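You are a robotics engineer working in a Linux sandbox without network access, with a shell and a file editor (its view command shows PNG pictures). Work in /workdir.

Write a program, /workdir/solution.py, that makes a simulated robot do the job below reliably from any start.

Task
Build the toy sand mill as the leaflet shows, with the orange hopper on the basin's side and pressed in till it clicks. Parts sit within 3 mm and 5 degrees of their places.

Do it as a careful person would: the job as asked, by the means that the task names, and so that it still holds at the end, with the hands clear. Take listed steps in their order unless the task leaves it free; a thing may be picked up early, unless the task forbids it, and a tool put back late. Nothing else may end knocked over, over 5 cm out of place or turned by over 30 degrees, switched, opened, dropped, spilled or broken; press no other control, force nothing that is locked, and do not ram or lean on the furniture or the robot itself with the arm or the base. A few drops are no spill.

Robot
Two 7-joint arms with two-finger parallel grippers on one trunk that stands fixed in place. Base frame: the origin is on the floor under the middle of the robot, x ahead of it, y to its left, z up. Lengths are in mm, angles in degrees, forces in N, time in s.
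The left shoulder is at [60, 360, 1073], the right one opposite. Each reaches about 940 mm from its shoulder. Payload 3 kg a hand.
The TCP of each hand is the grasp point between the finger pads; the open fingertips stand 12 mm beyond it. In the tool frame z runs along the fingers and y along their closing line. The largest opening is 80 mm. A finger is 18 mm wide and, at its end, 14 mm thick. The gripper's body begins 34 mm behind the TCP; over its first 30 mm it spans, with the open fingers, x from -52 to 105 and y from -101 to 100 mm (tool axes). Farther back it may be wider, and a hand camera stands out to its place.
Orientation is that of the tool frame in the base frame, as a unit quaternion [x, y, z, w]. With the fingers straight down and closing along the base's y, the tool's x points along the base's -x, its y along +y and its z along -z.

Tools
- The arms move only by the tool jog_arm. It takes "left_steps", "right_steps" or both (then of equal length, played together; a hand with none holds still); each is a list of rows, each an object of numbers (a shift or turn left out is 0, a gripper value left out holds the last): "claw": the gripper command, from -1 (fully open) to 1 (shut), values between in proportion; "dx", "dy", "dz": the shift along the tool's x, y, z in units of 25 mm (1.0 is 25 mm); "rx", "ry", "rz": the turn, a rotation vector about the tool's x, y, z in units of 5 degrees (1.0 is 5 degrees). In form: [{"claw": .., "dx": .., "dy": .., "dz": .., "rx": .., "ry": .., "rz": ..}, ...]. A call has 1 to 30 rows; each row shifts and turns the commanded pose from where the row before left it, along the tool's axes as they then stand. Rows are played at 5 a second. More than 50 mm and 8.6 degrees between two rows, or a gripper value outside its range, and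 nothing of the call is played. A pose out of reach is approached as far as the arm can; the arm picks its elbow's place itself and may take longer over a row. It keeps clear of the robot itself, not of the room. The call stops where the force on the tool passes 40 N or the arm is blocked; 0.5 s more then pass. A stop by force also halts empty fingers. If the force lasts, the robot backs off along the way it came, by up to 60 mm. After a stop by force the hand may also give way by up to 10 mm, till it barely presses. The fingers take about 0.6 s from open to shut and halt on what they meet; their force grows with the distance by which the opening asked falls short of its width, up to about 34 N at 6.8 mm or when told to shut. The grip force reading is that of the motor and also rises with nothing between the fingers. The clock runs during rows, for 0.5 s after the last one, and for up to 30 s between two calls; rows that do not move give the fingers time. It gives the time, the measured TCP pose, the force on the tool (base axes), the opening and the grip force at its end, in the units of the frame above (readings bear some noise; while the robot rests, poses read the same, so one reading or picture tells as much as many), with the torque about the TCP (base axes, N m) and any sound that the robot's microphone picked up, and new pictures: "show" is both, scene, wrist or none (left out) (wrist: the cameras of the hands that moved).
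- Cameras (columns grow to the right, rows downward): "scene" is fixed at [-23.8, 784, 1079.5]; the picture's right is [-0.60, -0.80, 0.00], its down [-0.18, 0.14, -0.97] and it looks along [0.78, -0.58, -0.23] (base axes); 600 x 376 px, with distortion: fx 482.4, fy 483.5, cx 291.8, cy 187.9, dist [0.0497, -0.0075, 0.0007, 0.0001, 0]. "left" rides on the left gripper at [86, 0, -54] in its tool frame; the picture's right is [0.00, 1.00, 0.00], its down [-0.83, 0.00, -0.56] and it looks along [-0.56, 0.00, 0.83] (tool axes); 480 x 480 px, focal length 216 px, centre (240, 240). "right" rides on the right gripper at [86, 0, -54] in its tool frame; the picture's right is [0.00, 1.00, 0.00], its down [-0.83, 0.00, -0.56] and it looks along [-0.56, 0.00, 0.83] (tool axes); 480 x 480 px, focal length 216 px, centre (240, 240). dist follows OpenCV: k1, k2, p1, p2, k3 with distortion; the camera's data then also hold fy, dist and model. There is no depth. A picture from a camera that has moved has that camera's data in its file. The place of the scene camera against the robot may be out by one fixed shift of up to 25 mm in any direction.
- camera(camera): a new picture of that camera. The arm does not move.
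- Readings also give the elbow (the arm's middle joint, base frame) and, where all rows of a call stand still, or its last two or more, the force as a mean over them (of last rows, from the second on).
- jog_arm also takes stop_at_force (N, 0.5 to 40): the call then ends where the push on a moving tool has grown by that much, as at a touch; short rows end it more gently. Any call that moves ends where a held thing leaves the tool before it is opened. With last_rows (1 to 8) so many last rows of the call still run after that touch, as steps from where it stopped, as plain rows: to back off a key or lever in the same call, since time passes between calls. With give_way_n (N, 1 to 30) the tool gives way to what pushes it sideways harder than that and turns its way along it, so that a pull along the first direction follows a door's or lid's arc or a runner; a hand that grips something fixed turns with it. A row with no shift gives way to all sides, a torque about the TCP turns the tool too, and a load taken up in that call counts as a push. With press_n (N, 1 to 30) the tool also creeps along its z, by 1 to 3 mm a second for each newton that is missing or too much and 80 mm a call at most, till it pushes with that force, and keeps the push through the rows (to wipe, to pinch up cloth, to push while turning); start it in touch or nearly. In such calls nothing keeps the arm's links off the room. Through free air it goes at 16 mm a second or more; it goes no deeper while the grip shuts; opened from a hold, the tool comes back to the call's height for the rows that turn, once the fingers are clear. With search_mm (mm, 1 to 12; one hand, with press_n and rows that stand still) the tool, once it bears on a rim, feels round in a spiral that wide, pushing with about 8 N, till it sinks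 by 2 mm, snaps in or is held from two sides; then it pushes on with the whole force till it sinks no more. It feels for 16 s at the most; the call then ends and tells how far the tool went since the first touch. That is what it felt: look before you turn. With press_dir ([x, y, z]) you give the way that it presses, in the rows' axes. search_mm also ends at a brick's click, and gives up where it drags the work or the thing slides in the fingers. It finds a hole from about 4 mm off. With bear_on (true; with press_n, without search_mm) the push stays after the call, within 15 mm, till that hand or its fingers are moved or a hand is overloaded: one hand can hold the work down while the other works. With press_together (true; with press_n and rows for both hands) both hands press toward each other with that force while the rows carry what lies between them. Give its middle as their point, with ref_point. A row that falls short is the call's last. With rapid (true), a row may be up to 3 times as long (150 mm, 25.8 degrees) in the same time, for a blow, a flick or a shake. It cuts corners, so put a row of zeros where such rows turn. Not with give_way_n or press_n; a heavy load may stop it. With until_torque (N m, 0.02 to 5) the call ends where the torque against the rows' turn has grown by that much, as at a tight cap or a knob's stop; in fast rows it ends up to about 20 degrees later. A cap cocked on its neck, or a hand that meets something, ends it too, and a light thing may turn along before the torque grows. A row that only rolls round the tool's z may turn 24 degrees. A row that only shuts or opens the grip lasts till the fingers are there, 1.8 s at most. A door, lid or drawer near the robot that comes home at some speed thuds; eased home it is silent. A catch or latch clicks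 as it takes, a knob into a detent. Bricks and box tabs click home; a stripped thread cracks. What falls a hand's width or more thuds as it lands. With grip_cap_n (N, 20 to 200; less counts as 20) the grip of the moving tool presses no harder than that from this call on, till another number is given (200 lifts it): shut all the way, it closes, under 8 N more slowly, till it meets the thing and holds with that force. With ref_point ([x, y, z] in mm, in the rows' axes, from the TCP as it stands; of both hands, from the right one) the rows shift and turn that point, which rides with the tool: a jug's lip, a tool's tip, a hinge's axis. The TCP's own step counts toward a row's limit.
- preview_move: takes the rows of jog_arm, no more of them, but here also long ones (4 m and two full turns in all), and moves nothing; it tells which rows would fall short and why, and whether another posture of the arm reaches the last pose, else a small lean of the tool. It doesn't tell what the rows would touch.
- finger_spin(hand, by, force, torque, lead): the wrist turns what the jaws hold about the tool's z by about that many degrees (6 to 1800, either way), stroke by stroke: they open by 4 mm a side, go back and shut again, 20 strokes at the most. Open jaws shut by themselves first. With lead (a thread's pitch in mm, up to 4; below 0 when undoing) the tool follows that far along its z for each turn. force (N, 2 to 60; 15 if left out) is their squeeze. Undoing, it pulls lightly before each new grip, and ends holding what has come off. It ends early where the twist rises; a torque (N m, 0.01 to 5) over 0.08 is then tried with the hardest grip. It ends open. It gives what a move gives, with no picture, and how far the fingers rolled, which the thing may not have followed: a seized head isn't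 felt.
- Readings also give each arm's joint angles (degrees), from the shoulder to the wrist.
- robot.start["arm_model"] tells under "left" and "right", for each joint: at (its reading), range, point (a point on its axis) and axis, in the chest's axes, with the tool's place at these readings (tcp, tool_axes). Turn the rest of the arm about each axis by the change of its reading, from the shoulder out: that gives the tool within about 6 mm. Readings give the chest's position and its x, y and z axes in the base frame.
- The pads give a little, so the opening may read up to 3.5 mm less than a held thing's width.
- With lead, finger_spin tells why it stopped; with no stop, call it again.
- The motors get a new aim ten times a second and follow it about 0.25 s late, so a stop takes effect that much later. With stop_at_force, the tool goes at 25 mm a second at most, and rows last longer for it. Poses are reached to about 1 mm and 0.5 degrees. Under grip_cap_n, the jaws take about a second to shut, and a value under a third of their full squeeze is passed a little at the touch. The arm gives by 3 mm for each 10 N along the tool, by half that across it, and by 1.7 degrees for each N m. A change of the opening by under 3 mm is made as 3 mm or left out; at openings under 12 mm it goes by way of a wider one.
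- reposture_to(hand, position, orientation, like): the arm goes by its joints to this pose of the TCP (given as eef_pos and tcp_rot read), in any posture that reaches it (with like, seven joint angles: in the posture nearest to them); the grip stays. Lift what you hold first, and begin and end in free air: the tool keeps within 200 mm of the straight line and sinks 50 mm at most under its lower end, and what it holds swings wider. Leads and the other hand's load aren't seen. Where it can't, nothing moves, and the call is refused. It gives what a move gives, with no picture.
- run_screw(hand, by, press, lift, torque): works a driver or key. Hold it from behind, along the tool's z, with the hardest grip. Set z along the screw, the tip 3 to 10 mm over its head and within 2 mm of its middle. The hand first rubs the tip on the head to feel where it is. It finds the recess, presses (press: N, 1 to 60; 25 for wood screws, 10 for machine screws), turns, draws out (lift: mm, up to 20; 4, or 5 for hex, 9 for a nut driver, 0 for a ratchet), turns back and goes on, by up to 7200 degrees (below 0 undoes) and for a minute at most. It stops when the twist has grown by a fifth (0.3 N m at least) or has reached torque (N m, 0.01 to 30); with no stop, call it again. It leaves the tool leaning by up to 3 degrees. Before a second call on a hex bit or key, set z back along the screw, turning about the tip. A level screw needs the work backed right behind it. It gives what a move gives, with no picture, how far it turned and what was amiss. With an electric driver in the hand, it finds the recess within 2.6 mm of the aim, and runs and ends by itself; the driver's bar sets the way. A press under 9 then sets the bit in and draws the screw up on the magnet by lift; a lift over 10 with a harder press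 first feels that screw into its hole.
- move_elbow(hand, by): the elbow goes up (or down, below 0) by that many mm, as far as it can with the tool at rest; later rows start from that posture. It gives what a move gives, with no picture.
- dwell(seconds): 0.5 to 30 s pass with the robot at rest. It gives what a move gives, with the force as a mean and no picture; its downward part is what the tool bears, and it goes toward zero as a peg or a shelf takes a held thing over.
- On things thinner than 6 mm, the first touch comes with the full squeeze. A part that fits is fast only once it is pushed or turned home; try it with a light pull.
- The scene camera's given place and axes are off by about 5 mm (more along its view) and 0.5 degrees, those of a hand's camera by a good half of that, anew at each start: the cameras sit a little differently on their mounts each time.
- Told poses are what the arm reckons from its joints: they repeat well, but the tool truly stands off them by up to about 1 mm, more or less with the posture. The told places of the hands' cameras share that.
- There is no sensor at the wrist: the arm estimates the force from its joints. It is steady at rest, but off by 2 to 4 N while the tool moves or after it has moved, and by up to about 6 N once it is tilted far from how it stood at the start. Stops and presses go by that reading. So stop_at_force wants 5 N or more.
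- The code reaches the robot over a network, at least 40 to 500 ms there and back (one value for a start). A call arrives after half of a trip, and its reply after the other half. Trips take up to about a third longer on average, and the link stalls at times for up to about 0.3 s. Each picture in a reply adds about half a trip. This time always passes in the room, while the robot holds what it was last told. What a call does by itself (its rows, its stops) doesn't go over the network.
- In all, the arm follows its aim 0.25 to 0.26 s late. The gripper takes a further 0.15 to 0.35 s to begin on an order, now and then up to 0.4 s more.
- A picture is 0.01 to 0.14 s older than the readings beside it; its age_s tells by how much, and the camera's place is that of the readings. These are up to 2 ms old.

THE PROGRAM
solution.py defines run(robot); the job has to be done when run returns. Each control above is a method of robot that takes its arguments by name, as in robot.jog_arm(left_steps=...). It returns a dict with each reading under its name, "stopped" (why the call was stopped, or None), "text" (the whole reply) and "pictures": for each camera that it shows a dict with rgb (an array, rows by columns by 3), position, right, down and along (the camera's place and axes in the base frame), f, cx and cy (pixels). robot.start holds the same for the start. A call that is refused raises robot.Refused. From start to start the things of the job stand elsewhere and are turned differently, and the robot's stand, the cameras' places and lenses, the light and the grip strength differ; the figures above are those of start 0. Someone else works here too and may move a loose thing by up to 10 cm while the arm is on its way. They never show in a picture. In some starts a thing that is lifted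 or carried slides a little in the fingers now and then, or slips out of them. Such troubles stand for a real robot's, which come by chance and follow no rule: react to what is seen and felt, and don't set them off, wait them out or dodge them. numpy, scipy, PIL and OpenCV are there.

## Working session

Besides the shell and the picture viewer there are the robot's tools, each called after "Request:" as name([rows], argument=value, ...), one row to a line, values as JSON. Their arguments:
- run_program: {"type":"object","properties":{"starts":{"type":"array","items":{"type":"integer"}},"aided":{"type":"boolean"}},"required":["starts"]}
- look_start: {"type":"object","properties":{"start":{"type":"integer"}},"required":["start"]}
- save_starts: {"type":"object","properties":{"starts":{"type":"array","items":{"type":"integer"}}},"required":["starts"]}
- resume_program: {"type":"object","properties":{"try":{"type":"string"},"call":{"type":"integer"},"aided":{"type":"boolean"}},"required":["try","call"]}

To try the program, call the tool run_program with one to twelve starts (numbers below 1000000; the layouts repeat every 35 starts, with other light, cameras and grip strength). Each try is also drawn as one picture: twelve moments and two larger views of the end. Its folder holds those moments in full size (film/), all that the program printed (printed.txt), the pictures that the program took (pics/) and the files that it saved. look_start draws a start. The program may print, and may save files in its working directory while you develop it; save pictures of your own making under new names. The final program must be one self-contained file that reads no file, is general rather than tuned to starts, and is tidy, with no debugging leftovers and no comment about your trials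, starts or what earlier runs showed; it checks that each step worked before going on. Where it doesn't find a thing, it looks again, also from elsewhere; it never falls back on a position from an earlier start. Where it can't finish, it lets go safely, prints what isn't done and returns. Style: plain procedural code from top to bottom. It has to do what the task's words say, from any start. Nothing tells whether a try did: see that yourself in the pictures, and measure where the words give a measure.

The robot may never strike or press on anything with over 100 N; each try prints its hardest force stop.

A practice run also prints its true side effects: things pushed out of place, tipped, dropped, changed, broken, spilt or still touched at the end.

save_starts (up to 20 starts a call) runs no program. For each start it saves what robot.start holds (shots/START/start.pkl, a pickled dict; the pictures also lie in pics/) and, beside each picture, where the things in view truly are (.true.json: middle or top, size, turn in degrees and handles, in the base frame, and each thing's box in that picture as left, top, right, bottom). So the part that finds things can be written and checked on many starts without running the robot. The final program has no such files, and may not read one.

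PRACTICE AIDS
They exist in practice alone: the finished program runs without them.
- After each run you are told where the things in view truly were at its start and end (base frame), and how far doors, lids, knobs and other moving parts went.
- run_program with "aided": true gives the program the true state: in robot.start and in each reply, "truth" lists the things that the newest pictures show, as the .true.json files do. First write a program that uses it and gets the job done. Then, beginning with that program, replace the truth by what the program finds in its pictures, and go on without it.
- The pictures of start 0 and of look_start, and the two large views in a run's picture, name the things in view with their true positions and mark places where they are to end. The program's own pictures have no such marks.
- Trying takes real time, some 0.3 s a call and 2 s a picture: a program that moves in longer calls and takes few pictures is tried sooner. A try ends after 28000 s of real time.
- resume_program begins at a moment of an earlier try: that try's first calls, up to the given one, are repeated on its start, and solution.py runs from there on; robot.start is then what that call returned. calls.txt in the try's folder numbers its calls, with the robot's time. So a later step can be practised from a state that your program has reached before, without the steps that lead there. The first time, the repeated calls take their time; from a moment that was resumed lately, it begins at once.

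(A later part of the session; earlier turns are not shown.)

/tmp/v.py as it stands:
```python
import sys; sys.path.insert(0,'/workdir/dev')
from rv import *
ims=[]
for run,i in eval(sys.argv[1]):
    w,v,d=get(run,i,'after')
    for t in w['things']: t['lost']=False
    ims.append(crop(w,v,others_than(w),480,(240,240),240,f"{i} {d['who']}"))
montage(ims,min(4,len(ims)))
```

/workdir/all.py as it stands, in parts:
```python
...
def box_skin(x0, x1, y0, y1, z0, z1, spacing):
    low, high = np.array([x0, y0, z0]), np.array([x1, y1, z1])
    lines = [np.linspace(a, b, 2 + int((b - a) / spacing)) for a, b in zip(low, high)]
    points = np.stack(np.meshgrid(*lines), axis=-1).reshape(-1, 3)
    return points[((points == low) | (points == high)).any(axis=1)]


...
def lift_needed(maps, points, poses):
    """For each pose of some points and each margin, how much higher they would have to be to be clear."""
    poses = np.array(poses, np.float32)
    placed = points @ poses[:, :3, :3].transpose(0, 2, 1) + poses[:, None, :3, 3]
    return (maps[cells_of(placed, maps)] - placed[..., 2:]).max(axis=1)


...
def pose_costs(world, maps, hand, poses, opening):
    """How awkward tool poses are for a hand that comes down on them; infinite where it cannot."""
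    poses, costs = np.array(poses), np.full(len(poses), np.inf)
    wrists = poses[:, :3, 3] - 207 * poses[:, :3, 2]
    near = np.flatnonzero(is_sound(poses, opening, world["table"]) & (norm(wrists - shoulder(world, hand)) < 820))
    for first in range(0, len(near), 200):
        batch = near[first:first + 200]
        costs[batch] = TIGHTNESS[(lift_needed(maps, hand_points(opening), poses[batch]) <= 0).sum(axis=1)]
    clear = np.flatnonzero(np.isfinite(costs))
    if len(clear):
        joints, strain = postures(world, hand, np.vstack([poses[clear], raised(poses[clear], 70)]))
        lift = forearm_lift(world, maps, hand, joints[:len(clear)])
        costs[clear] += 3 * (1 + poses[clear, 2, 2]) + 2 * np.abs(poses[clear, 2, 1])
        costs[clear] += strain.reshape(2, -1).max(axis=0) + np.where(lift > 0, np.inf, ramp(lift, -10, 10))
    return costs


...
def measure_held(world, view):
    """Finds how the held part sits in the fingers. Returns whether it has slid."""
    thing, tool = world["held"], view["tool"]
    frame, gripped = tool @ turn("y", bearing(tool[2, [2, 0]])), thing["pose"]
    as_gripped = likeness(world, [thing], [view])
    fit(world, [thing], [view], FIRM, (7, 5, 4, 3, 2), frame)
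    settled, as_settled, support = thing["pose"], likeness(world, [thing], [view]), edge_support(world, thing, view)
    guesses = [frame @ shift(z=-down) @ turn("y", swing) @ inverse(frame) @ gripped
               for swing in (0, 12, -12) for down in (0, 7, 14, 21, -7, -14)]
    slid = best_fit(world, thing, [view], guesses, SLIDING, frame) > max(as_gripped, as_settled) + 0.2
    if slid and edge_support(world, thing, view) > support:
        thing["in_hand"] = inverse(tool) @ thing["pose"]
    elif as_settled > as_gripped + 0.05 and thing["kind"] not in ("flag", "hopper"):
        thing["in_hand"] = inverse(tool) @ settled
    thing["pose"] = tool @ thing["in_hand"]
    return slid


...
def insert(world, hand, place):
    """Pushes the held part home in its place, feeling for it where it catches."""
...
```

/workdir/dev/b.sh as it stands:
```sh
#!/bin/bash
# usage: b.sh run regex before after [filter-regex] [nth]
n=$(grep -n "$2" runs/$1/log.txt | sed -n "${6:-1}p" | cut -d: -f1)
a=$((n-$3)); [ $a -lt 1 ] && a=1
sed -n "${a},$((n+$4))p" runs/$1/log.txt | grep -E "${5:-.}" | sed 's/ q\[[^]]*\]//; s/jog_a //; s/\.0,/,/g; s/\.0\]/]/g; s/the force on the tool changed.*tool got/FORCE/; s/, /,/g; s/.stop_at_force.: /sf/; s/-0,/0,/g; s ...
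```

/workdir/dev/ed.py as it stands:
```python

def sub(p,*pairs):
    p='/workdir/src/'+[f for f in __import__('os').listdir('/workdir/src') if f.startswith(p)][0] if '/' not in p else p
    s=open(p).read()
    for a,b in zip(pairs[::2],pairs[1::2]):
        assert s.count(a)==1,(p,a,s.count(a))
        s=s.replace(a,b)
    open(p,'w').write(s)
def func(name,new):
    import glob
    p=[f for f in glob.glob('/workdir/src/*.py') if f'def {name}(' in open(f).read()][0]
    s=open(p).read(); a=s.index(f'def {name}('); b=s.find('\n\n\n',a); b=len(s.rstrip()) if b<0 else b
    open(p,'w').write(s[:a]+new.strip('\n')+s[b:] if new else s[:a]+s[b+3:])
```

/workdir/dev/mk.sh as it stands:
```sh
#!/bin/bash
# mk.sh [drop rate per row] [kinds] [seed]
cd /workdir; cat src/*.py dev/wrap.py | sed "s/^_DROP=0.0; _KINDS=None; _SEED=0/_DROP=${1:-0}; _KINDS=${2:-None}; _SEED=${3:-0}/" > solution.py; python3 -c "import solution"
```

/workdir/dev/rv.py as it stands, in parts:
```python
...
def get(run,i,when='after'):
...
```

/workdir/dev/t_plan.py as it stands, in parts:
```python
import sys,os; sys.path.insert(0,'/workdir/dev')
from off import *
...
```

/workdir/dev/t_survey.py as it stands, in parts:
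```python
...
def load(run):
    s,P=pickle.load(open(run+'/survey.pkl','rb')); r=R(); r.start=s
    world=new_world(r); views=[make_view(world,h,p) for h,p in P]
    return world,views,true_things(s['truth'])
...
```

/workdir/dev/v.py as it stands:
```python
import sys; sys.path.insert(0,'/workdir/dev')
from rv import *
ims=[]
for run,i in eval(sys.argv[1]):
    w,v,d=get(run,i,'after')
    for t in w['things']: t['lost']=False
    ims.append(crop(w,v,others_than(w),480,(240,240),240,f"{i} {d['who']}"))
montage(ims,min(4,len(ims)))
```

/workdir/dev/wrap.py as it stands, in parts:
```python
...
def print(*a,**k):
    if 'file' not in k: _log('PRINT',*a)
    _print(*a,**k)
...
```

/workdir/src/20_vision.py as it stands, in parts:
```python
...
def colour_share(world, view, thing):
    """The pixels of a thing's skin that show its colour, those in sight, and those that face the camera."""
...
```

```bash
cd /workdir && export OMP_NUM_THREADS=1 OPENBLAS_NUM_THREADS=1; bash dev/b.sh 019_start112 "^154 PIC" 27 0 "PLAN|held|^[0-9]+ [lr] |locate.* 1 " | cut -c1-200 | tail -17;  bash dev/b.sh 019_start112 "^299 PIC" 34 0 "held|^[0-9]+ [lr] " | cut -c1-200; python3 dev/v.py "[('019_start112',i) for i in (38,39,40,70)]"
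```

```text
     held green mid [633.2,-65.3,872.8] yaw 20.1 tilt 0.3 in hand [-0.4,0,64.2] like 0.47 | true [633,-65,872] yaw -160.0 tilt 0 z [825,920]
     fit locate line_up 1 blue mid [633.6,-65.5,783.8] yaw -160.2 tilt 0.1 moved [-0.1,-0.1,0] [0,0,0] like 0.0 | true [633,-65,784] yaw -160.0 tilt 0 z [748,819]
     held green mid [637.9,-77.3,855.7] yaw 20.1 tilt 20.6 in hand [28.8,0,61.4] like 0.62 | true [633,-65,856] yaw -160.0 tilt 0 z [808,903]
     fit locate insert 1 blue mid [634,-65.4,783.7] yaw -160.3 tilt 0.0 moved [0,0,0] [0,0,0] like 0.0 | true [633,-65,784] yaw -160.0 tilt 0 z [748,819]
     held green mid [637.6,-77.3,864.2] yaw 20.1 tilt 20.6 in hand [28.8,0,61.4] like 0.53 | true [633,-65,864] yaw -160.0 tilt 0 z [816,912]
     fit locate line_up 1 blue mid [633.7,-65.5,783.8] yaw -160.3 tilt 0.1 moved [0,0,0] [0,0,0] like 0.0 | true [633,-65,784] yaw -160.0 tilt 0 z [748,819]
     held green mid [634.5,-65.8,872.4] yaw 19.6 tilt 0.1 in hand [28.9,-0.2,61.6] like 0.47 | true [630,-54,877] yaw -161.0 tilt 20 z [829,924]
     fit locate line_up 1 blue mid [634.4,-65.5,783.7] yaw -160.9 tilt 0.0 moved [0,0,0] [0,0,0] like 0.0 | true [633,-65,784] yaw -160.0 tilt 0 z [748,819]
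     held green mid [634.2,-65.7,855.4] yaw 19.2 tilt 0.3 in hand [28.9,-0.5,61.4] like 0.52 | true [630,-54,859] yaw -161.0 tilt 20 z [812,907]
     fit locate insert 1 blue mid [633.9,-65.6,783.7] yaw -160.6 tilt 0.0 moved [0,0,0] [0,0,0] like 0.0 | true [633,-65,784] yaw -160.0 tilt 0 z [748,819]
     held green mid [634.6,-65.7,923.8] yaw 19.6 tilt 0.2 in hand [1,-0.1,64.8] like 0.69 | true [635,-65,923] yaw -161.0 tilt 0 z [876,971]
     held green mid [633.3,-64.8,872.3] yaw 20.1 tilt 0.2 in hand [1,-0.1,64.8] like 0.47 | true [633,-65,872] yaw -160.0 tilt 0 z [824,920]
     held green mid [638.7,-79.6,856.5] yaw 19.5 tilt 23.9 in hand [35.6,0.5,60.2] like 0.69 | true [634,-65,856] yaw -161.0 tilt 0 z [808,903]
     held green mid [638.6,-79.8,862.1] yaw 19.5 tilt 23.9 in hand [35.6,0.5,60.2] like 0.64 | true [634,-65,861] yaw -161.0 tilt 0 z [814,909]
     held green mid [634.4,-65.2,872.6] yaw 19.5 tilt 0.6 in hand [35.6,0.5,60.2] like 0.53 | true [630,-51,878] yaw -161.0 tilt 23 z [831,925]
     held green mid [634.1,-65.3,853.6] yaw 19.6 tilt 0.3 in hand [35.7,0.6,60.5] like 0.65 | true [629,-51,859] yaw -161.0 tilt 24 z [813,906]
```

View /workdir/pics/m.png

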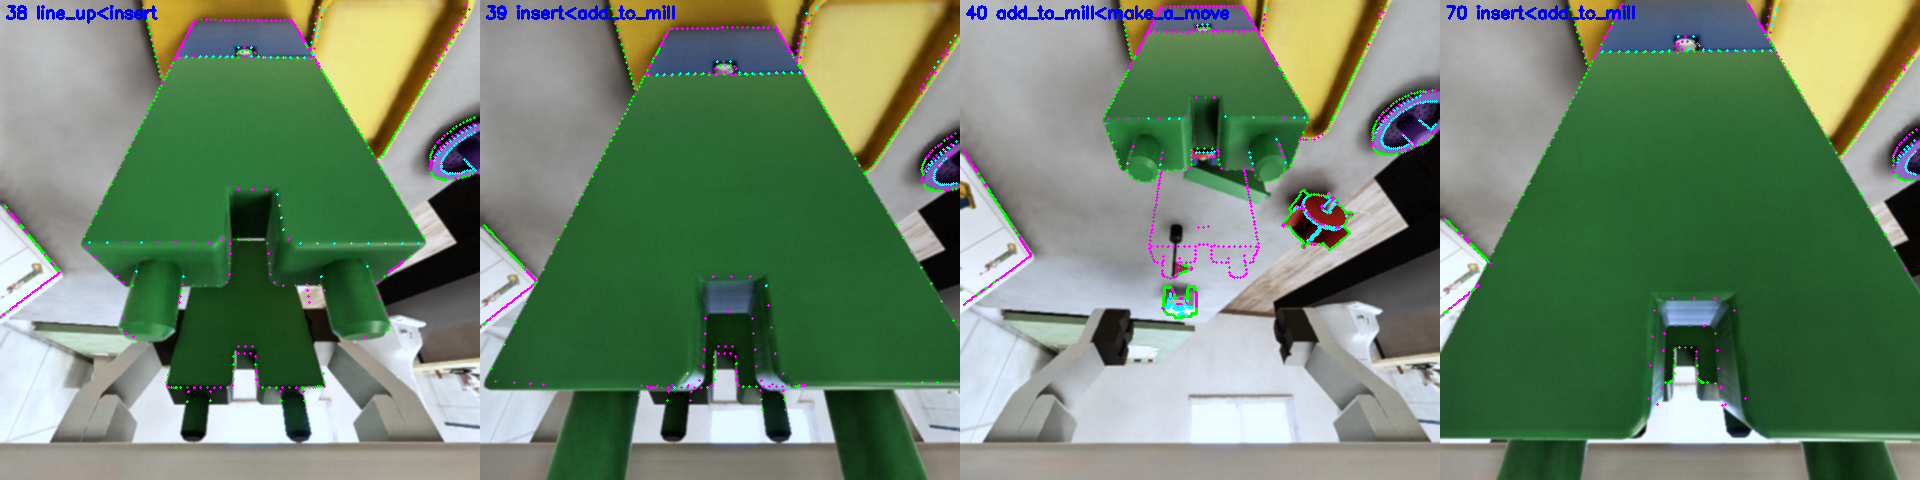

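```bash
cd /workdir && export OMP_NUM_THREADS=1 OPENBLAS_NUM_THREADS=1 && cat > /tmp/e.py <<'E'
import sys; sys.path.insert(0,'/workdir/dev')
from ed import *
sub('50','''        costs[clear] += 3 * (1 + poses[clear, 2, 2]) + 2 * np.abs(poses[clear, 2, 1])
''','''        view_blocked = lift_needed(maps, box_skin(48, 70, -16, 16, -13, -12, 6), poses[clear])[:, 0] > 0
        costs[clear] += 3 * (1 + poses[clear, 2, 2]) + 2 * np.abs(poses[clear, 2, 1]) + 1.2 * view_blocked
''')
sub('60','''    """Finds how the held part sits in the fingers. Returns whether it has slid."""
    thing, tool = world["held"], view["tool"]
''','''    """Finds how the held part sits in the fingers, unless other things hide it. Returns whether it has slid."""
    thing, tool = world["held"], view["tool"]
    if colour_share(world, view, thing)[1] < 0.5 * colour_share({"things": []}, view, thing)[1]:
        return False
''','> max(as_gripped, as_settled) + 0.2','> max(as_gripped, as_settled, 0.3) + 0.2')
E
python3 /tmp/e.py; bash dev/mk.sh 0; cat > /tmp/d.py <<'E'
import sys; sys.path.insert(0,'/workdir/dev')
from rv import *
from collections import defaultdict
R=defaultdict(list)
for run in sorted(glob.glob('runs/019_*')):
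    run=run.split('/')[-1]; s,P=pickle.load(open(f'/workdir/runs/{run}/pics.pkl','rb'))
    for i,d in enumerate(P):
        if not d['before']['held']: continue
        w,v,d=get(run,i,'before'); th=w['held']; th['pose']=v['tool']@th['in_hand']
        R[th['kind'],d['who'][:6]].append(colour_share(w,v,th)[1]/(colour_share({'things':[]},v,th)[1]+1))
for k,v in sorted(R.items()): print(k,len(v),np.round(np.percentile(v,[0,10,25,50]),2))
E
(python3 dev/t_plan.py $(seq 0 34) > /tmp/a.txt 2>&1 &) ; python3 /tmp/d.py; while pgrep -f t_plan.py >/dev/null; do sleep 3; done; grep -E "FAIL|!|jump|Error" /tmp/a.txt; awk '{printf "%s:%s ",$1,$(NF-1)}' /tmp/a.txt
```

```text
('blue', 'insert') 36 [0.55 0.95 1.   1.  ]
('blue', 'line_u') 72 [0.94 1.   1.   1.  ]
('bridge', 'insert') 12 [0.99 1.   1.   1.  ]
('bridge', 'line_u') 24 [1. 1. 1. 1.]
('bridge', 'set_do') 1 [1. 1. 1. 1.]
('flag', 'insert') 12 [0.08 0.41 0.81 0.83]
('flag', 'line_u') 24 [0.37 1.   1.   1.  ]
('flag', 'set_do') 5 [1. 1. 1. 1.]
('green', 'insert') 28 [0.11 0.76 0.88 1.  ]
('green', 'line_u') 56 [0.62 0.99 1.   1.  ]
('green', 'set_do') 7 [1. 1. 1. 1.]
('hopper', 'line_u') 24 [1. 1. 1. 1.]
('hopper', 'set_do') 2 [1. 1. 1. 1.]
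('strainer', 'insert') 12 [0.79 0.79 0.8  0.9 ]
('strainer', 'line_u') 24 [1. 1. 1. 1.]
('strainer', 'set_do') 2 [1. 1. 1. 1.]
('wheel', 'insert') 24 [0.58 0.58 0.6  0.61]
('wheel', 'line_u') 48 [0.84 0.87 0.89 0.95]
('wheel', 'set_do') 1 [1. 1. 1. 1.]
Still running in the background as job /tmp/bash_jobs.1000/3751cd536beb (pid 6989).
```

```bash
kill -- -$(cat /tmp/bash_jobs.1000/3751cd536beb/pid); cd /workdir; grep -E "FAIL|!|jump|Error" /tmp/a.txt; awk '{printf "%s:%s ",$1,$(NF-1)}' /tmp/a.txt; sed -i 's/< 0.5 \* colour_share({"things"/< 0.45 * colour_share({"things"/' src/60_task.py; bash dev/mk.sh 0;  bash dev/b.sh 019_start112 "no way to put" 8 14 "PLAN|held|PRINT|^[0-9]+ (jog|rep)" | cut -c1-200
```

```text
0:12 1:13 2:11 3:11 4:10 5:12 6:10 7:10 8:11 9:12 10:11 11:10 12:11 13:11 14:11 15:12 16:10 17:12 18:10 19:10 20:10 21:10 22:10 23:10 24:10 25:10 26:10 187 repos l travel<pick_up  t361.9 p[569.4,-24.6,858.5] F[-0.7,2,0.1] w31.4 g0.0  
189 l pick_up<make_a_move {sf8} t366.4 p[570.1,-24.2,772.6] F[0.9,0,-0.8] w31.4 g0.1  
191 l set_fingers<pick_up  t368.3 p[570,-24.2,772.8] F[1.33,-0.08,-0.8] w16.0 g30.4  
192 l pick_up<make_a_move  t369.5 p[570.1,-24.1,788.2] F[-0.2,-0.3,-1.1] w16.0 g30.1  
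PRINT Setback: there is no way to put the green frame down
193 l travel<bring_over  t371.4 p[569.9,-24,896.3] F[0.2,0,-1.2] w16.0 g30.0  
194 l travel<bring_over  t378.0 p[526.1,-270.4,799.7] F[-0.6,2.4,-1.7] w16.0 g30.3  
195 l travel<bring_over  t378.8 p[526.2,-270.2,799.7] F[-0.64,2.37,-1.66] w16.0 g30.1  
196 repos l travel<bring_over  t379.9 p[526.9,-269.9,799.3] F[-0.3,0.4,-2] w16.0 g29.4  
     held green mid [547.1,-270.2,787.7] yaw 87.7 tilt 90.0 in hand [55.5,0.3,41.3] like 0.79 | true [545,-270,786] yaw 179.0 tilt 87 z [757,815]
198 l set_down<set_aside {sf7} t381.7 p[527.2,-270.1,779.5] F[-1,0.7,-1.9] w16.0 g29.9  
199 l set_down<set_aside {sf5} t383.8 p[527.2,-270.3,775.5] F[-0.7,-0.5,-1.1] w16.0 g30.0 stopped in row 7 (left hand): FORCE"}
200 l set_fingers<let_go  t385.4 p[527.2,-270.3,775.5] F[-0.88,-0.36,-1.23] w31.9 g0.0  
201 l let_go<set_down  t387.8 p[526.8,-270,831] F[0.8,0.6,-0.3] w31.9 g0.1  
203 l travel<park  t389.0 p[526.5,-270.1,869.8] F[-0.1,1.5,-0.9] w31.9 g0.0  
204 l travel<park  t393.2 p[634.8,224,1081.7] F[0.84,0.99,-0.97] w79.8 g0.1  
```

Request:
run_program(starts=[112,117,118,119,120,121,122,123,124,125,126,127], aided=true)

```text
start 112: the program ran to its end; ended at 567 s after 295 calls; force stops 0; side effects: none; picture: runs/020_start112/film.png
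truly, at the start (base frame, mm): yellow mill base middle [613.0, -103.0, 747.0], turned -160.0 degrees; blue side frame middle [573.0, 250.0, 770.0], turned 3.0 degrees; blue side frame middle [645.0, 211.0, 770.0], turned 175.0 degrees; red paddle wheel middle [449.0, 208.0, 768.0], turned 29.0 degrees; green side frame middle [506.0, -251.0, 782.0], turned 148.0 degrees; green side frame middle [572.0, -390.0, 782.0], turned 46.0 degrees; red paddle wheel middle [456.0, -1.0, 768.0], turned -169.0 degrees; white bridge middle [538.0, 365.0, 760.0], turned -67.0 degrees; purple strainer middle [447.0, -118.0, 751.0], turned 172.0 degrees; pink flag middle [605.0, 110.0, 777.0], turned -161.0 degrees; orange hopper middle [788.0, -143.0, 761.0], turned -121.0 degrees; tennis ball middle [808.0, -387.0, 771.0], turned 65.0 degrees; black trinket dish middle [808.0, -387.0, 744.0], turned -115.0 degrees
truly, at the end (base frame, mm): yellow mill base middle [613.0, -103.0, 747.0], turned -160.0 degrees; blue side frame middle [633.0, -64.0, 784.0], turned -161.0 degrees; blue side frame middle [653.0, -119.0, 784.0], turned -160.0 degrees; red paddle wheel middle [643.0, -91.0, 884.0], turned 20.0 degrees; green side frame middle [653.0, -119.0, 856.0], turned -159.0 degrees; green side frame middle [634.0, -64.0, 856.0], turned 19.0 degrees; red paddle wheel middle [643.0, -92.0, 800.0], turned -160.0 degrees; white bridge middle [647.0, -91.0, 918.0], turned -160.0 degrees; purple strainer middle [623.0, -100.0, 992.0], turned 170.0 degrees; pink flag middle [669.0, -83.0, 976.0], turned -160.0 degrees; orange hopper middle [623.0, -99.0, 958.0], turned -116.0 degrees
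Setback: the white bridge left its place

start 117: the program ran to its end; ended at 591 s after 298 calls; force stops 0; side effects: none; picture: runs/020_start117/film.png
truly, at the start (base frame, mm): yellow mill base middle [624.0, 189.0, 755.0], turned 117.0 degrees; blue side frame middle [494.0, 58.0, 778.0], turned -126.0 degrees; blue side frame middle [475.0, 152.0, 778.0], turned 4.0 degrees; red paddle wheel middle [671.0, 523.0, 776.0], turned -58.0 degrees; green side frame middle [680.0, 34.0, 790.0], turned -164.0 degrees; green side frame middle [665.0, -186.0, 790.0], turned -36.0 degrees; red paddle wheel middle [764.0, -56.0, 776.0], turned 17.0 degrees; white bridge middle [523.0, 337.0, 769.0], turned 94.0 degrees; purple strainer middle [589.0, -270.0, 760.0], turned -74.0 degrees; pink flag middle [496.0, 455.0, 786.0], turned -116.0 degrees; orange hopper middle [802.0, 106.0, 770.0], turned -145.0 degrees; tennis ball middle [860.0, -190.0, 780.0], turned 75.0 degrees; black trinket dish middle [860.0, -190.0, 753.0], turned -105.0 degrees
truly, at the end (base frame, mm): yellow mill base middle [623.0, 190.0, 755.0], turned 117.0 degrees; blue side frame middle [611.0, 149.0, 792.0], turned -63.0 degrees; blue side frame middle [663.0, 175.0, 792.0], turned -64.0 degrees; red paddle wheel middle [637.0, 162.0, 808.0], turned -64.0 degrees; green side frame middle [611.0, 150.0, 864.0], turned 117.0 degrees; green side frame middle [663.0, 175.0, 864.0], turned 116.0 degrees; red paddle wheel middle [638.0, 163.0, 892.0], turned -64.0 degrees; white bridge middle [639.0, 160.0, 927.0], turned 116.0 degrees; purple strainer middle [628.0, 181.0, 1001.0], turned -103.0 degrees; pink flag middle [649.0, 139.0, 985.0], turned 117.0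 degrees; orange hopper middle [628.0, 182.0, 967.0], turned -138.0 degrees
Setback: the orange hopper left its place

start 118: the program ran to its end; ended at 599 s after 318 calls; force stops 0; side effects: none; picture: runs/020_start118/film.png
truly, at the start (base frame, mm): yellow mill base middle [756.0, 373.0, 745.0], turned -73.0 degrees; blue side frame middle [573.0, 420.0, 768.0], turned 139.0 degrees; blue side frame middle [741.0, 89.0, 768.0], turned 20.0 degrees; red paddle wheel middle [447.0, 317.0, 766.0], turned -86.0 degrees; green side frame middle [669.0, -74.0, 780.0], turned 90.0 degrees; green side frame middle [687.0, 31.0, 780.0], turned -142.0 degrees; red paddle wheel middle [573.0, -27.0, 766.0], turned -168.0 degrees; white bridge middle [575.0, 107.0, 759.0], turned 65.0 degrees; purple strainer middle [790.0, -335.0, 750.0], turned 61.0 degrees; pink flag middle [563.0, 251.0, 776.0], turned 1.0 degrees; orange hopper middle [846.0, 51.0, 760.0], turned -103.0 degrees; tennis ball middle [836.0, -94.0, 770.0], turned 84.0 degrees; black trinket dish middle [836.0, -94.0, 743.0], turned -96.0 degrees
truly, at the end (base frame, mm): yellow mill base middle [756.0, 373.0, 745.0], turned -73.0 degrees; blue side frame middle [775.0, 412.0, 782.0], turned 107.0 degrees; blue side frame middle [719.0, 395.0, 782.0], turned 107.0 degrees; red paddle wheel middle [747.0, 404.0, 798.0], turned -73.0 degrees; green side frame middle [720.0, 396.0, 854.0], turned 107.0 degrees; green side frame middle [775.0, 412.0, 854.0], turned -73.0 degrees; red paddle wheel middle [747.0, 404.0, 882.0], turned 107.0 degrees; white bridge middle [747.0, 407.0, 917.0], turned -72.0 degrees; purple strainer middle [755.0, 383.0, 991.0], turned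 71.0 degrees; pink flag middle [739.0, 428.0, 975.0], turned -72.0 degrees; orange hopper middle [754.0, 383.0, 957.0], turned -112.0 degrees
Setback: the paddle wheel left its place
Setback: the flag slid in the fingers

start 119: the program ran to its end; ended at 620 s after 305 calls; force stops 0; side effects: none; picture: runs/020_start119/film.png
truly, at the start (base frame, mm): yellow mill base middle [699.0, 239.0, 743.0], turned -91.0 degrees; blue side frame middle [636.0, 426.0, 766.0], turned 112.0 degrees; blue side frame middle [873.0, 131.0, 766.0], turned 27.0 degrees; red paddle wheel middle [705.0, 650.0, 764.0], turned 121.0 degrees; green side frame middle [576.0, 271.0, 778.0], turned -43.0 degrees; green side frame middle [631.0, 50.0, 778.0], turned -100.0 degrees; red paddle wheel middle [542.0, -55.0, 764.0], turned 60.0 degrees; white bridge middle [524.0, 532.0, 757.0], turned 91.0 degrees; purple strainer middle [773.0, -51.0, 748.0], turned 25.0 degrees; pink flag middle [570.0, 196.0, 774.0], turned 125.0 degrees; orange hopper middle [667.0, -145.0, 758.0], turned 163.0 degrees
truly, at the end (base frame, mm): yellow mill base middle [697.0, 238.0, 743.0], turned -91.0 degrees; blue side frame middle [727.0, 270.0, 780.0], turned 90.0 degrees; blue side frame middle [669.0, 271.0, 780.0], turned -91.0 degrees; red paddle wheel middle [698.0, 271.0, 796.0], turned 90.0 degrees; green side frame middle [669.0, 271.0, 852.0], turned -91.0 degrees; green side frame middle [727.0, 270.0, 852.0], turned -90.0 degrees; red paddle wheel middle [699.0, 270.0, 880.0], turned 89.0 degrees; white bridge middle [698.0, 274.0, 915.0], turned -90.0 degrees; purple strainer middle [699.0, 249.0, 989.0], turned 25.0 degrees; pink flag middle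 [698.0, 296.0, 973.0], turned -90.0 degrees; orange hopper middle [698.0, 249.0, 955.0], turned 165.0 degrees
Setback: the flag does not sit right

start 120: the program ran to its end; ended at 701 s after 319 calls; force stops 0; side effects: none; picture: runs/020_start120/film.png
truly, at the start (base frame, mm): yellow mill base middle [775.0, -295.0, 752.0], turned 172.0 degrees; blue side frame middle [711.0, -115.0, 775.0], turned 145.0 degrees; blue side frame middle [775.0, 316.0, 775.0], turned -43.0 degrees; red paddle wheel middle [629.0, 158.0, 774.0], turned 97.0 degrees; green side frame middle [598.0, -188.0, 787.0], turned -175.0 degrees; green side frame middle [738.0, -180.0, 787.0], turned -37.0 degrees; red paddle wheel middle [597.0, -112.0, 774.0], turned -92.0 degrees; white bridge middle [697.0, 12.0, 766.0], turned 76.0 degrees; purple strainer middle [683.0, -397.0, 757.0], turned -109.0 degrees; pink flag middle [839.0, 101.0, 783.0], turned 117.0 degrees; orange hopper middle [846.0, -176.0, 767.0], turned -39.0 degrees; tennis ball middle [896.0, -441.0, 777.0], turned 96.0 degrees; black trinket dish middle [896.0, -441.0, 750.0], turned -84.0 degrees
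truly, at the end (base frame, mm): yellow mill base middle [775.0, -295.0, 752.0], turned 172.0 degrees; blue side frame middle [802.0, -328.0, 789.0], turned 172.0 degrees; blue side frame middle [810.0, -271.0, 789.0], turned 172.0 degrees; red paddle wheel middle [806.0, -299.0, 805.0], turned 172.0 degrees; green side frame middle [802.0, -328.0, 861.0], turned 172.0 degrees; green side frame middle [811.0, -271.0, 861.0], turned 172.0 degrees; red paddle wheel middle [807.0, -299.0, 889.0], turned -8.0 degrees; white bridge middle [810.0, -299.0, 924.0], turned 172.0 degrees; purple strainer middle [785.0, -296.0, 998.0], turned -106.0 degrees; pink flag middle [833.0, -303.0, 982.0], turned 171.0 degrees; orange hopper middle [785.0, -296.0, 964.0], turned -44.0 degrees

start 121: the program ran to its end; ended at 534 s after 290 calls; force stops 0; side effects: none; picture: runs/020_start121/film.png
truly, at the start (base frame, mm): yellow mill base middle [679.0, 6.0, 755.0], turned -85.0 degrees; blue side frame middle [578.0, 111.0, 778.0], turned 142.0 degrees; blue side frame middle [523.0, 303.0, 778.0], turned -167.0 degrees; red paddle wheel middle [604.0, 426.0, 776.0], turned -21.0 degrees; green side frame middle [494.0, -66.0, 790.0], turned -43.0 degrees; green side frame middle [613.0, -129.0, 790.0], turned 114.0 degrees; red paddle wheel middle [584.0, -230.0, 776.0], turned -126.0 degrees; white bridge middle [761.0, 347.0, 769.0], turned 137.0 degrees; purple strainer middle [727.0, -233.0, 760.0], turned -132.0 degrees; pink flag middle [525.0, 237.0, 786.0], turned 146.0 degrees; orange hopper middle [493.0, 46.0, 770.0], turned -11.0 degrees; tennis ball middle [840.0, -152.0, 780.0], turned 89.0 degrees; black trinket dish middle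 [840.0, -152.0, 753.0], turned -91.0 degrees
truly, at the end (base frame, mm): yellow mill base middle [678.0, 5.0, 755.0], turned -84.0 degrees; blue side frame middle [703.0, 39.0, 792.0], turned 96.0 degrees; blue side frame middle [646.0, 34.0, 792.0], turned -83.0 degrees; red paddle wheel middle [675.0, 37.0, 808.0], turned -84.0 degrees; green side frame middle [646.0, 34.0, 864.0], turned 96.0 degrees; green side frame middle [703.0, 40.0, 864.0], turned 96.0 degrees; red paddle wheel middle [675.0, 36.0, 892.0], turned -84.0 degrees; white bridge middle [674.0, 40.0, 927.0], turned -84.0 degrees; purple strainer middle [678.0, 15.0, 1001.0], turned -126.0 degrees; pink flag middle [673.0, 63.0, 985.0], turned -82.0 degrees; orange hopper middle [677.0, 15.0, 967.0], turned -11.0 degrees
Setback: the white bridge left its place

start 122: the program ran to its end; ended at 653 s after 309 calls; force stops 0; side effects: none; picture: runs/020_start122/film.png
truly, at the start (base frame, mm): yellow mill base middle [680.0, -75.0, 760.0], turned -106.0 degrees; blue side frame middle [587.0, 193.0, 783.0], turned 84.0 degrees; blue side frame middle [787.0, -94.0, 783.0], turned 15.0 degrees; red paddle wheel middle [512.0, 47.0, 781.0], turned 60.0 degrees; green side frame middle [570.0, -359.0, 795.0], turned -119.0 degrees; green side frame middle [774.0, -246.0, 795.0], turned -41.0 degrees; red paddle wheel middle [454.0, -385.0, 781.0], turned -110.0 degrees; white bridge middle [804.0, 233.0, 773.0], turned -65.0 degrees; purple strainer middle [682.0, -253.0, 764.0], turned 142.0 degrees; pink flag middle [801.0, 97.0, 790.0], turned 94.0 degrees; orange hopper middle [507.0, -134.0, 774.0], turned 63.0 degrees; tennis ball middle [780.0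, -455.0, 784.0], turned 61.0 degrees; black trinket dish middle [780.0, -455.0, 757.0], turned -119.0 degrees
truly, at the end (base frame, mm): yellow mill base middle [678.0, -75.0, 760.0], turned -106.0 degrees; blue side frame middle [715.0, -53.0, 797.0], turned 74.0 degrees; blue side frame middle [659.0, -37.0, 797.0], turned -106.0 degrees; red paddle wheel middle [686.0, -45.0, 813.0], turned 74.0 degrees; green side frame middle [715.0, -53.0, 869.0], turned -105.0 degrees; green side frame middle [659.0, -37.0, 869.0], turned -106.0 degrees; red paddle wheel middle [686.0, -44.0, 897.0], turned -106.0 degrees; white bridge middle [688.0, -42.0, 931.0], turned -105.0 degrees; purple strainer middle [681.0, -66.0, 1006.0], turned 136.0 degrees; pink flag middle [694.0, -19.0, 989.0], turned -104.0 degrees; orange hopper middle [681.0, -66.0, 972.0], turned 67.0 degrees
Setback: the purple strainer slid in the fingers

start 123: the program ran to its end; ended at 665 s after 318 calls; force stops 0; side effects: none; picture: runs/020_start123/film.png
truly, at the start (base frame, mm): yellow mill base middle [664.0, 77.0, 755.0], turned 42.0 degrees; blue side frame middle [630.0, 221.0, 778.0], turned -126.0 degrees; blue side frame middle [551.0, 285.0, 778.0], turned 21.0 degrees; red paddle wheel middle [705.0, 430.0, 776.0], turned -14.0 degrees; green side frame middle [807.0, -66.0, 790.0], turned 87.0 degrees; green side frame middle [589.0, -227.0, 790.0], turned 16.0 degrees; red paddle wheel middle [635.0, -95.0, 776.0], turned 122.0 degrees; white bridge middle [847.0, 251.0, 768.0], turned 18.0 degrees; purple strainer middle [505.0, 27.0, 759.0], turned 59.0 degrees; pink flag middle [873.0, 453.0, 785.0], turned 88.0 degrees; orange hopper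 middle [506.0, -204.0, 769.0], turned 168.0 degrees
truly, at the end (base frame, mm): yellow mill base middle [665.0, 76.0, 755.0], turned 42.0 degrees; blue side frame middle [622.0, 76.0, 792.0], turned -138.0 degrees; blue side frame middle [661.0, 34.0, 792.0], turned 42.0 degrees; red paddle wheel middle [641.0, 55.0, 808.0], turned 42.0 degrees; green side frame middle [623.0, 77.0, 864.0], turned -138.0 degrees; green side frame middle [661.0, 34.0, 864.0], turned -138.0 degrees; red paddle wheel middle [643.0, 55.0, 892.0], turned 42.0 degrees; white bridge middle [640.0, 53.0, 926.0], turned 42.0 degrees; purple strainer middle [659.0, 70.0, 1001.0], turned 57.0 degrees; pink flag middle [623.0, 38.0, 984.0], turned 43.0 degrees; orange hopper middle [659.0, 70.0, 967.0], turned 166.0 degrees
Setback: the flag slid in the fingers

start 124: the program ran to its end; ended at 812 s after 446 calls; force stops 0; side effects: none; picture: runs/020_start124/film.png
truly, at the start (base frame, mm): yellow mill base middle [580.0, -97.0, 760.0], turned 161.0 degrees; blue side frame middle [668.0, 30.0, 783.0], turned -152.0 degrees; blue side frame middle [719.0, 113.0, 783.0], turned 93.0 degrees; red paddle wheel middle [719.0, 403.0, 781.0], turned -21.0 degrees; green side frame middle [789.0, -187.0, 795.0], turned -96.0 degrees; green side frame middle [537.0, -207.0, 795.0], turned 144.0 degrees; red paddle wheel middle [536.0, -320.0, 781.0], turned 94.0 degrees; white bridge middle [839.0, 151.0, 773.0], turned 123.0 degrees; purple strainer middle [685.0, -312.0, 764.0], turned -116.0 degrees; pink flag middle [680.0, 179.0, 790.0], turned -89.0 degrees; orange hopper middle [808.0, 24.0, 774.0], turned 102.0 degrees; tennis ball middle [789.0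, -383.0, 784.0], turned 88.0 degrees; black trinket dish middle [789.0, -383.0, 757.0], turned -92.0 degrees
truly, at the end (base frame, mm): yellow mill base middle [579.0, -98.0, 760.0], turned 160.0 degrees; blue side frame middle [619.0, -81.0, 797.0], turned 160.0 degrees; blue side frame middle [599.0, -136.0, 797.0], turned 160.0 degrees; red paddle wheel middle [608.0, -108.0, 813.0], turned 160.0 degrees; green side frame middle [619.0, -81.0, 869.0], turned -19.0 degrees; green side frame middle [599.0, -135.0, 869.0], turned 161.0 degrees; red paddle wheel middle [610.0, -108.0, 897.0], turned -20.0 degrees; white bridge middle [612.0, -110.0, 931.0], turned 160.0 degrees; purple strainer middle [588.0, -101.0, 1005.0], turned -118.0 degrees; pink flag middle [634.0, -117.0, 989.0], turned 160.0 degrees; orange hopper middle [589.0, -101.0, 971.0], turned 102.0 degrees
Setback: the blue frame slipped out of the fingers
Setback: the orange hopper slipped out of the fingers
Setback: the purple strainer left its place
Setback: the flag slid in the fingers

start 125: the program ran to its end; ended at 679 s after 357 calls; force stops 0; side effects: none; picture: runs/020_start125/film.png
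truly, at the start (base frame, mm): yellow mill base middle [608.0, 8.0, 746.0], turned -127.0 degrees; blue side frame middle [832.0, 191.0, 769.0], turned 160.0 degrees; blue side frame middle [468.0, 133.0, 769.0], turned -143.0 degrees; red paddle wheel middle [827.0, 400.0, 767.0], turned -175.0 degrees; green side frame middle [710.0, -329.0, 781.0], turned 36.0 degrees; green side frame middle [690.0, -153.0, 781.0], turned -26.0 degrees; red paddle wheel middle [529.0, -188.0, 767.0], turned 136.0 degrees; white bridge middle [672.0, 186.0, 759.0], turned 53.0 degrees; purple strainer middle [573.0, -300.0, 750.0], turned 60.0 degrees; pink flag middle [493.0, 321.0, 776.0], turned -143.0 degrees; orange hopper middle [802.0, -102.0, 760.0], turned 147.0 degrees; sand mill leaflet middle [979.0, 80.0, 866.0], turned -89.0 degrees; tennis ball middle [862.0, -236.0, 770.0], turned 116.0 degrees; black trinket dish middle [862.0, -236.0, 743.0], turned -64.0 degrees
truly, at the end (base frame, mm): yellow mill base middle [607.0, 8.0, 746.0], turned -127.0 degrees; blue side frame middle [603.0, 51.0, 783.0], turned -127.0 degrees; blue side frame middle [649.0, 16.0, 783.0], turned -127.0 degrees; red paddle wheel middle [626.0, 34.0, 883.0], turned -127.0 degrees; green side frame middle [603.0, 51.0, 855.0], turned -127.0 degrees; green side frame middle [649.0, 16.0, 855.0], turned 53.0 degrees; red paddle wheel middle [626.0, 33.0, 799.0], turned -127.0 degrees; white bridge middle [628.0, 36.0, 917.0], turned -127.0 degrees; purple strainer middle [613.0, 17.0, 991.0], turned 55.0 degrees; pink flag middle [642.0, 55.0, 975.0], turned -128.0 degrees; orange hopper middle [613.0, 16.0, 957.0], turned 155.0 degrees
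Setback: the blue frame slipped out of the fingers

start 126: the program ran to its end; ended at 546 s after 278 calls; force stops 0; side effects: none; picture: runs/020_start126/film.png
truly, at the start (base frame, mm): yellow mill base middle [550.0, -94.0, 755.0], turned -97.0 degrees; blue side frame middle [576.0, 207.0, 778.0], turned 86.0 degrees; blue side frame middle [791.0, -88.0, 778.0], turned -118.0 degrees; red paddle wheel middle [795.0, 358.0, 777.0], turned -163.0 degrees; green side frame middle [650.0, -285.0, 790.0], turned -175.0 degrees; green side frame middle [623.0, 130.0, 790.0], turned -35.0 degrees; red paddle wheel middle [557.0, -275.0, 777.0], turned -114.0 degrees; white bridge middle [772.0, 198.0, 769.0], turned 71.0 degrees; purple strainer middle [672.0, -121.0, 760.0], turned 177.0 degrees; pink flag middle [544.0, 102.0, 786.0], turned -171.0 degrees; orange hopper middle [878.0, -68.0, 770.0], turned 26.0 degrees; tennis ball middle [859.0, -291.0, 780.0], turned 82.0 degrees
truly, at the end (base frame, mm): yellow mill base middle [548.0, -94.0, 755.0], turned -97.0 degrees; blue side frame middle [523.0, -59.0, 792.0], turned 83.0 degrees; blue side frame middle [580.0, -66.0, 792.0], turned -97.0 degrees; red paddle wheel middle [551.0, -62.0, 808.0], turned -97.0 degrees; green side frame middle [523.0, -59.0, 864.0], turned 83.0 degrees; green side frame middle [581.0, -66.0, 864.0], turned -97.0 degrees; red paddle wheel middle [552.0, -63.0, 892.0], turned -97.0 degrees; white bridge middle [552.0, -60.0, 927.0], turned -96.0 degrees; purple strainer middle [550.0, -84.0, 1001.0], turned 176.0 degrees; pink flag middle [554.0, -37.0, 985.0], turned -97.0 degrees; orange hopper middle [550.0, -84.0, 967.0], turned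 40.0 degrees

start 127: the program ran to its end; ended at 581 s after 301 calls; force stops 0; side effects: none; picture: runs/020_start127/film.png
truly, at the start (base frame, mm): yellow mill base middle [704.0, 192.0, 750.0], turned 134.0 degrees; blue side frame middle [524.0, 587.0, 773.0], turned -124.0 degrees; blue side frame middle [793.0, 64.0, 773.0], turned 6.0 degrees; red paddle wheel middle [698.0, 367.0, 771.0], turned -43.0 degrees; green side frame middle [502.0, 59.0, 785.0], turned -31.0 degrees; green side frame middle [674.0, -38.0, 785.0], turned 28.0 degrees; red paddle wheel middle [646.0, -156.0, 771.0], turned -148.0 degrees; white bridge middle [529.0, 229.0, 763.0], turned 166.0 degrees; purple strainer middle [694.0, -276.0, 754.0], turned 149.0 degrees; pink flag middle [510.0, 328.0, 780.0], turned -152.0 degrees; orange hopper middle [812.0, 0.0, 764.0], turned 32.0 degrees; tennis ball middle [893.0, -154.0, 774.0], turned 126.0 degrees; black trinket dish middle [893.0, -154.0, 747.0], turned -54.0 degrees
truly, at the end (base frame, mm): yellow mill base middle [702.0, 191.0, 750.0], turned 134.0 degrees; blue side frame middle [704.0, 149.0, 787.0], turned -46.0 degrees; blue side frame middle [745.0, 188.0, 787.0], turned -46.0 degrees; red paddle wheel middle [724.0, 168.0, 803.0], turned -46.0 degrees; green side frame middle [704.0, 148.0, 859.0], turned -46.0 degrees; green side frame middle [746.0, 188.0, 859.0], turned -46.0 degrees; red paddle wheel middle [724.0, 168.0, 887.0], turned 134.0 degrees; white bridge middle [727.0, 166.0, 921.0], turned 134.0 degrees; purple strainer middle [709.0, 185.0, 995.0], turned 24.0 degrees; pink flag middle [743.0, 150.0, 979.0], turned 132.0 degrees; orange hopper middle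 [710.0, 184.0, 961.0], turned 32.0 degrees
Setback: the flag does not sit right
```

```bash
cd /workdir && rm -rf /tmp/src_020 && cp -r src /tmp/src_020; for r in 119 127; do bash dev/b.sh 020_start$r "does not sit" 42 70 "PLAN|PRINT|best|hunt|held|sight" | grep -E "flag" | cut -c1-165; echo; done; grep -l leant runs/0{19,20}*/log.txt
```

```text
     fit follow sight 1 flag mid [570.6,197.8,773.7] yaw 124.4 tilt 0.0 moved [0,0.8,0] [0,0,-0.6] like 0.84 | true [570,196,774] yaw 125.0 tilt 0 z [731,817]
     held flag mid [700.2,297.6,1070.9] yaw -90.9 tilt 0.4 in hand [-1,-0.1,52.3] like 0.75 | true [699,298,1071] yaw -95.0 tilt 1 z [1028,1114]
     held flag mid [699.2,298,989.3] yaw -90.4 tilt 0.4 in hand [-1,-0.1,52.3] like 0.67 | true [698,298,989] yaw -94.0 tilt 1 z [946,1033]
     held flag mid [698.8,297.3,973.2] yaw -90.4 tilt 0.4 in hand [-1,-0.1,52.3] like 0.67 | true [697,297,973] yaw -94.0 tilt 1 z [930,1016]
     best flag mid [698,298.5,973.3] yaw -94.5 tilt 0.3 0.91 | true [697,298,973] yaw -94.0 tilt 0 z [930,1016]
     best flag mid [697.8,298.5,973.5] yaw -94.4 tilt 0.1 0.92 | true [697,298,973] yaw -94.0 tilt 0 z [930,1016]
PRINT Setback: the flag does not sit right
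PLAN flag mid [697.8,298.5,973.5] yaw -94.4 tilt 0.1 left width 5 lean 0 cost 0.3 to [699.1,306,930.4] yaw -90.4 tilt 0.2 True
     fit follow sight 1 flag mid [698,298.9,973.7] yaw -94.1 tilt 0.1 moved [0.2,0.3,0.2] [0,0,0.3] like 0.89 | true [697,298,973] yaw -94.0 tilt 0 z [930,1016]
     held flag mid [698.7,298.2,1070.5] yaw -90.6 tilt 0.2 in hand [0.4,0.1,61.8] like 0.76 | true [699,297,1070] yaw -90.0 tilt 0 z [1027,1113]
     held flag mid [698.1,298.3,989] yaw -90.6 tilt 0.2 in hand [0.4,0.1,61.8] like 0.67 | true [698,297,988] yaw -90.0 tilt 0 z [945,1031]
     held flag mid [698.1,297.6,973.7] yaw -90.6 tilt 0.2 in hand [0.4,0.1,61.8] like 0.71 | true [698,296,973] yaw -90.0 tilt 0 z [930,1016]
     best flag mid [698,297.4,974] yaw -90.3 tilt 0.2 0.88 | true [698,296,973] yaw -90.0 tilt 0 z [930,1016]
     best flag mid [698.1,297.1,973.6] yaw -90.1 tilt 0.2 0.92 | true [698,296,973] yaw -90.0 tilt 0 z [930,1016]

     fit follow sight 1 flag mid [510.5,327.5,779.9] yaw -146.6 tilt 0.0 moved [-0.1,-0.2,0] [0,0,1.7] like 0.65 | true [510,328,780] yaw -152.0 tilt 0 z [737,823]
     held flag mid [743.7,149.3,1098.2] yaw 134.1 tilt 0.2 in hand [0.1,-0.1,61.9] like 0.82 | true [744,150,1099] yaw 126.0 tilt 0 z [1055,1142]
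     held flag mid [743.2,149.6,996.2] yaw 133.6 tilt 0.2 in hand [0.1,-0.1,61.9] like 0.77 | true [744,151,997] yaw 125.0 tilt 0 z [954,1040]
     held flag mid [742.7,149.7,980.5] yaw 133.6 tilt 0.3 in hand [0.1,-0.1,61.9] like 0.76 | true [743,151,981] yaw 124.0 tilt 0 z [938,1024]
     best flag mid [743.2,151.2,979.6] yaw 124.8 tilt 0.4 0.65 | true [743,151,979] yaw 124.0 tilt 0 z [936,1022]
     best flag mid [743.5,150.6,979.1] yaw 124.0 tilt 0.1 0.85 | true [743,151,979] yaw 124.0 tilt 0 z [936,1022]
PRINT Setback: the flag does not sit right
PLAN flag mid [743.5,150.6,979.1] yaw 124.0 tilt 0.1 left width 5 lean 0 cost 3.5 to [748.3,144.3,936.5] yaw 134.0 tilt 0.1 True
     fit follow sight 1 flag mid [743.4,150.6,979.4] yaw 123.3 tilt 0.6 moved [-0.2,-0.1,0.3] [-0.4,0.3,-0.7] like 0.83 | true [743,151,979] yaw 124.0 tilt 0 z [936,
     held flag mid [742.9,150.3,1076.2] yaw 133.6 tilt 0.2 in hand [-0.1,0.2,51.5] like 0.83 | true [743,150,1076] yaw 133.0 tilt 1 z [1033,1119]
     held flag mid [743.9,149.7,996.2] yaw 133.6 tilt 0.2 in hand [-0.1,0.2,51.5] like 0.67 | true [744,150,996] yaw 133.0 tilt 1 z [953,1039]
     held flag mid [743.2,150,980.2] yaw 133.6 tilt 0.2 in hand [-0.1,0.2,51.5] like 0.55 | true [743,150,980] yaw 132.0 tilt 1 z [937,1023]
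     best flag mid [743,150.2,979.3] yaw 132.0 tilt 0.2 0.85 | true [743,150,979] yaw 132.0 tilt 0 z [936,1022]
     best flag mid [743,150.2,979.3] yaw 131.5 tilt 0.0 0.88 | true [743,150,979] yaw 132.0 tilt 0 z [936,1022]
```

```bash
cd /workdir && cat > dev/slips.py <<'E'
import sys,re
for r in sys.argv[1:]:
    L=open(r+'/log.txt').read().split('\n'); T=[float(l.split()[2]) for l in L if 'calibrate table' in l][-1]
    for i,l in enumerate(L):
        if 'slipped out' in l:
            c=[x for x in L[:i] if re.match(r'\d+ (jog|rep)',x)]; p=c[-1]
            if 'DROP' in p: continue
            g=[x for x in c if 'set_fingers<pick_up' in x][-1]
            t=lambda x: float(re.search(r' t([\d.]+)',x).group(1)); P=lambda x: eval(re.search(r' p(\[.*?\])',x).group(1))
            h=[x for x in L[i:] if 'hunt' in x][:1]
            print(r[5:],l.split('the ')[1][:12],p.split()[3][:9],f"dt {t(c[-2])-t(g):.0f}-{t(p)-t(g):.0f} lift {P(p)[2]-P(g)[2]:.0f} went {((P(p)[0]-P(g)[0])**2+(P(p)[1]-P(g)[1])**2)**.5:.0f}", 'tilt',re.search(r'tilt ([\d]+)',h[0]).group(1) if h else '')
E
python3 dev/slips.py runs/01[4-9]_* runs/020_*
```

```text
014_start12 blue frame s travel<br dt 2-4 lift 78 went 54 tilt 89
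014_start12 flag slipped travel<br dt 2-6 lift 139 went 147 tilt 89
014_start15 blue frame s travel<br dt 1-3 lift 131 went 0 tilt 0
014_start15 white bridge travel<br dt 2-4 lift 53 went 62 tilt 0
015_start12 orange hoppe travel<br dt 2-3 lift 88 went 18 tilt 0
015_start15 paddle wheel line_up<i dt 13-18 lift 44 went 490 tilt 3
015_start17 green frame  travel<br dt 1-2 lift 25 went 0 tilt 0
015_start17 white bridge travel<br dt 2-4 lift 126 went 67 tilt 179
016_start20 paddle wheel travel<br dt 2-6 lift 33 went 277 tilt 59
017_start30 purple strai travel<br dt 1-2 lift 33 went 0 tilt 0
017_start32 orange hoppe travel<br dt 2-5 lift 71 went 100 tilt 65
017_start33 green frame  travel<br dt 1-3 lift 83 went 1 tilt 0
019_start109 blue frame s travel<br dt 2-4 lift 60 went 52 tilt 0
019_start116 flag slipped travel<br dt 1-2 lift 31 went 0 tilt 90
020_start124 blue frame s travel<br dt 2-4 lift 65 went 59 tilt 89
020_start124 orange hoppe travel<br dt 1-2 lift 37 went 1 tilt 1
020_start125 blue frame s travel<br dt 1-2 lift 56 went 1 tilt 0
```

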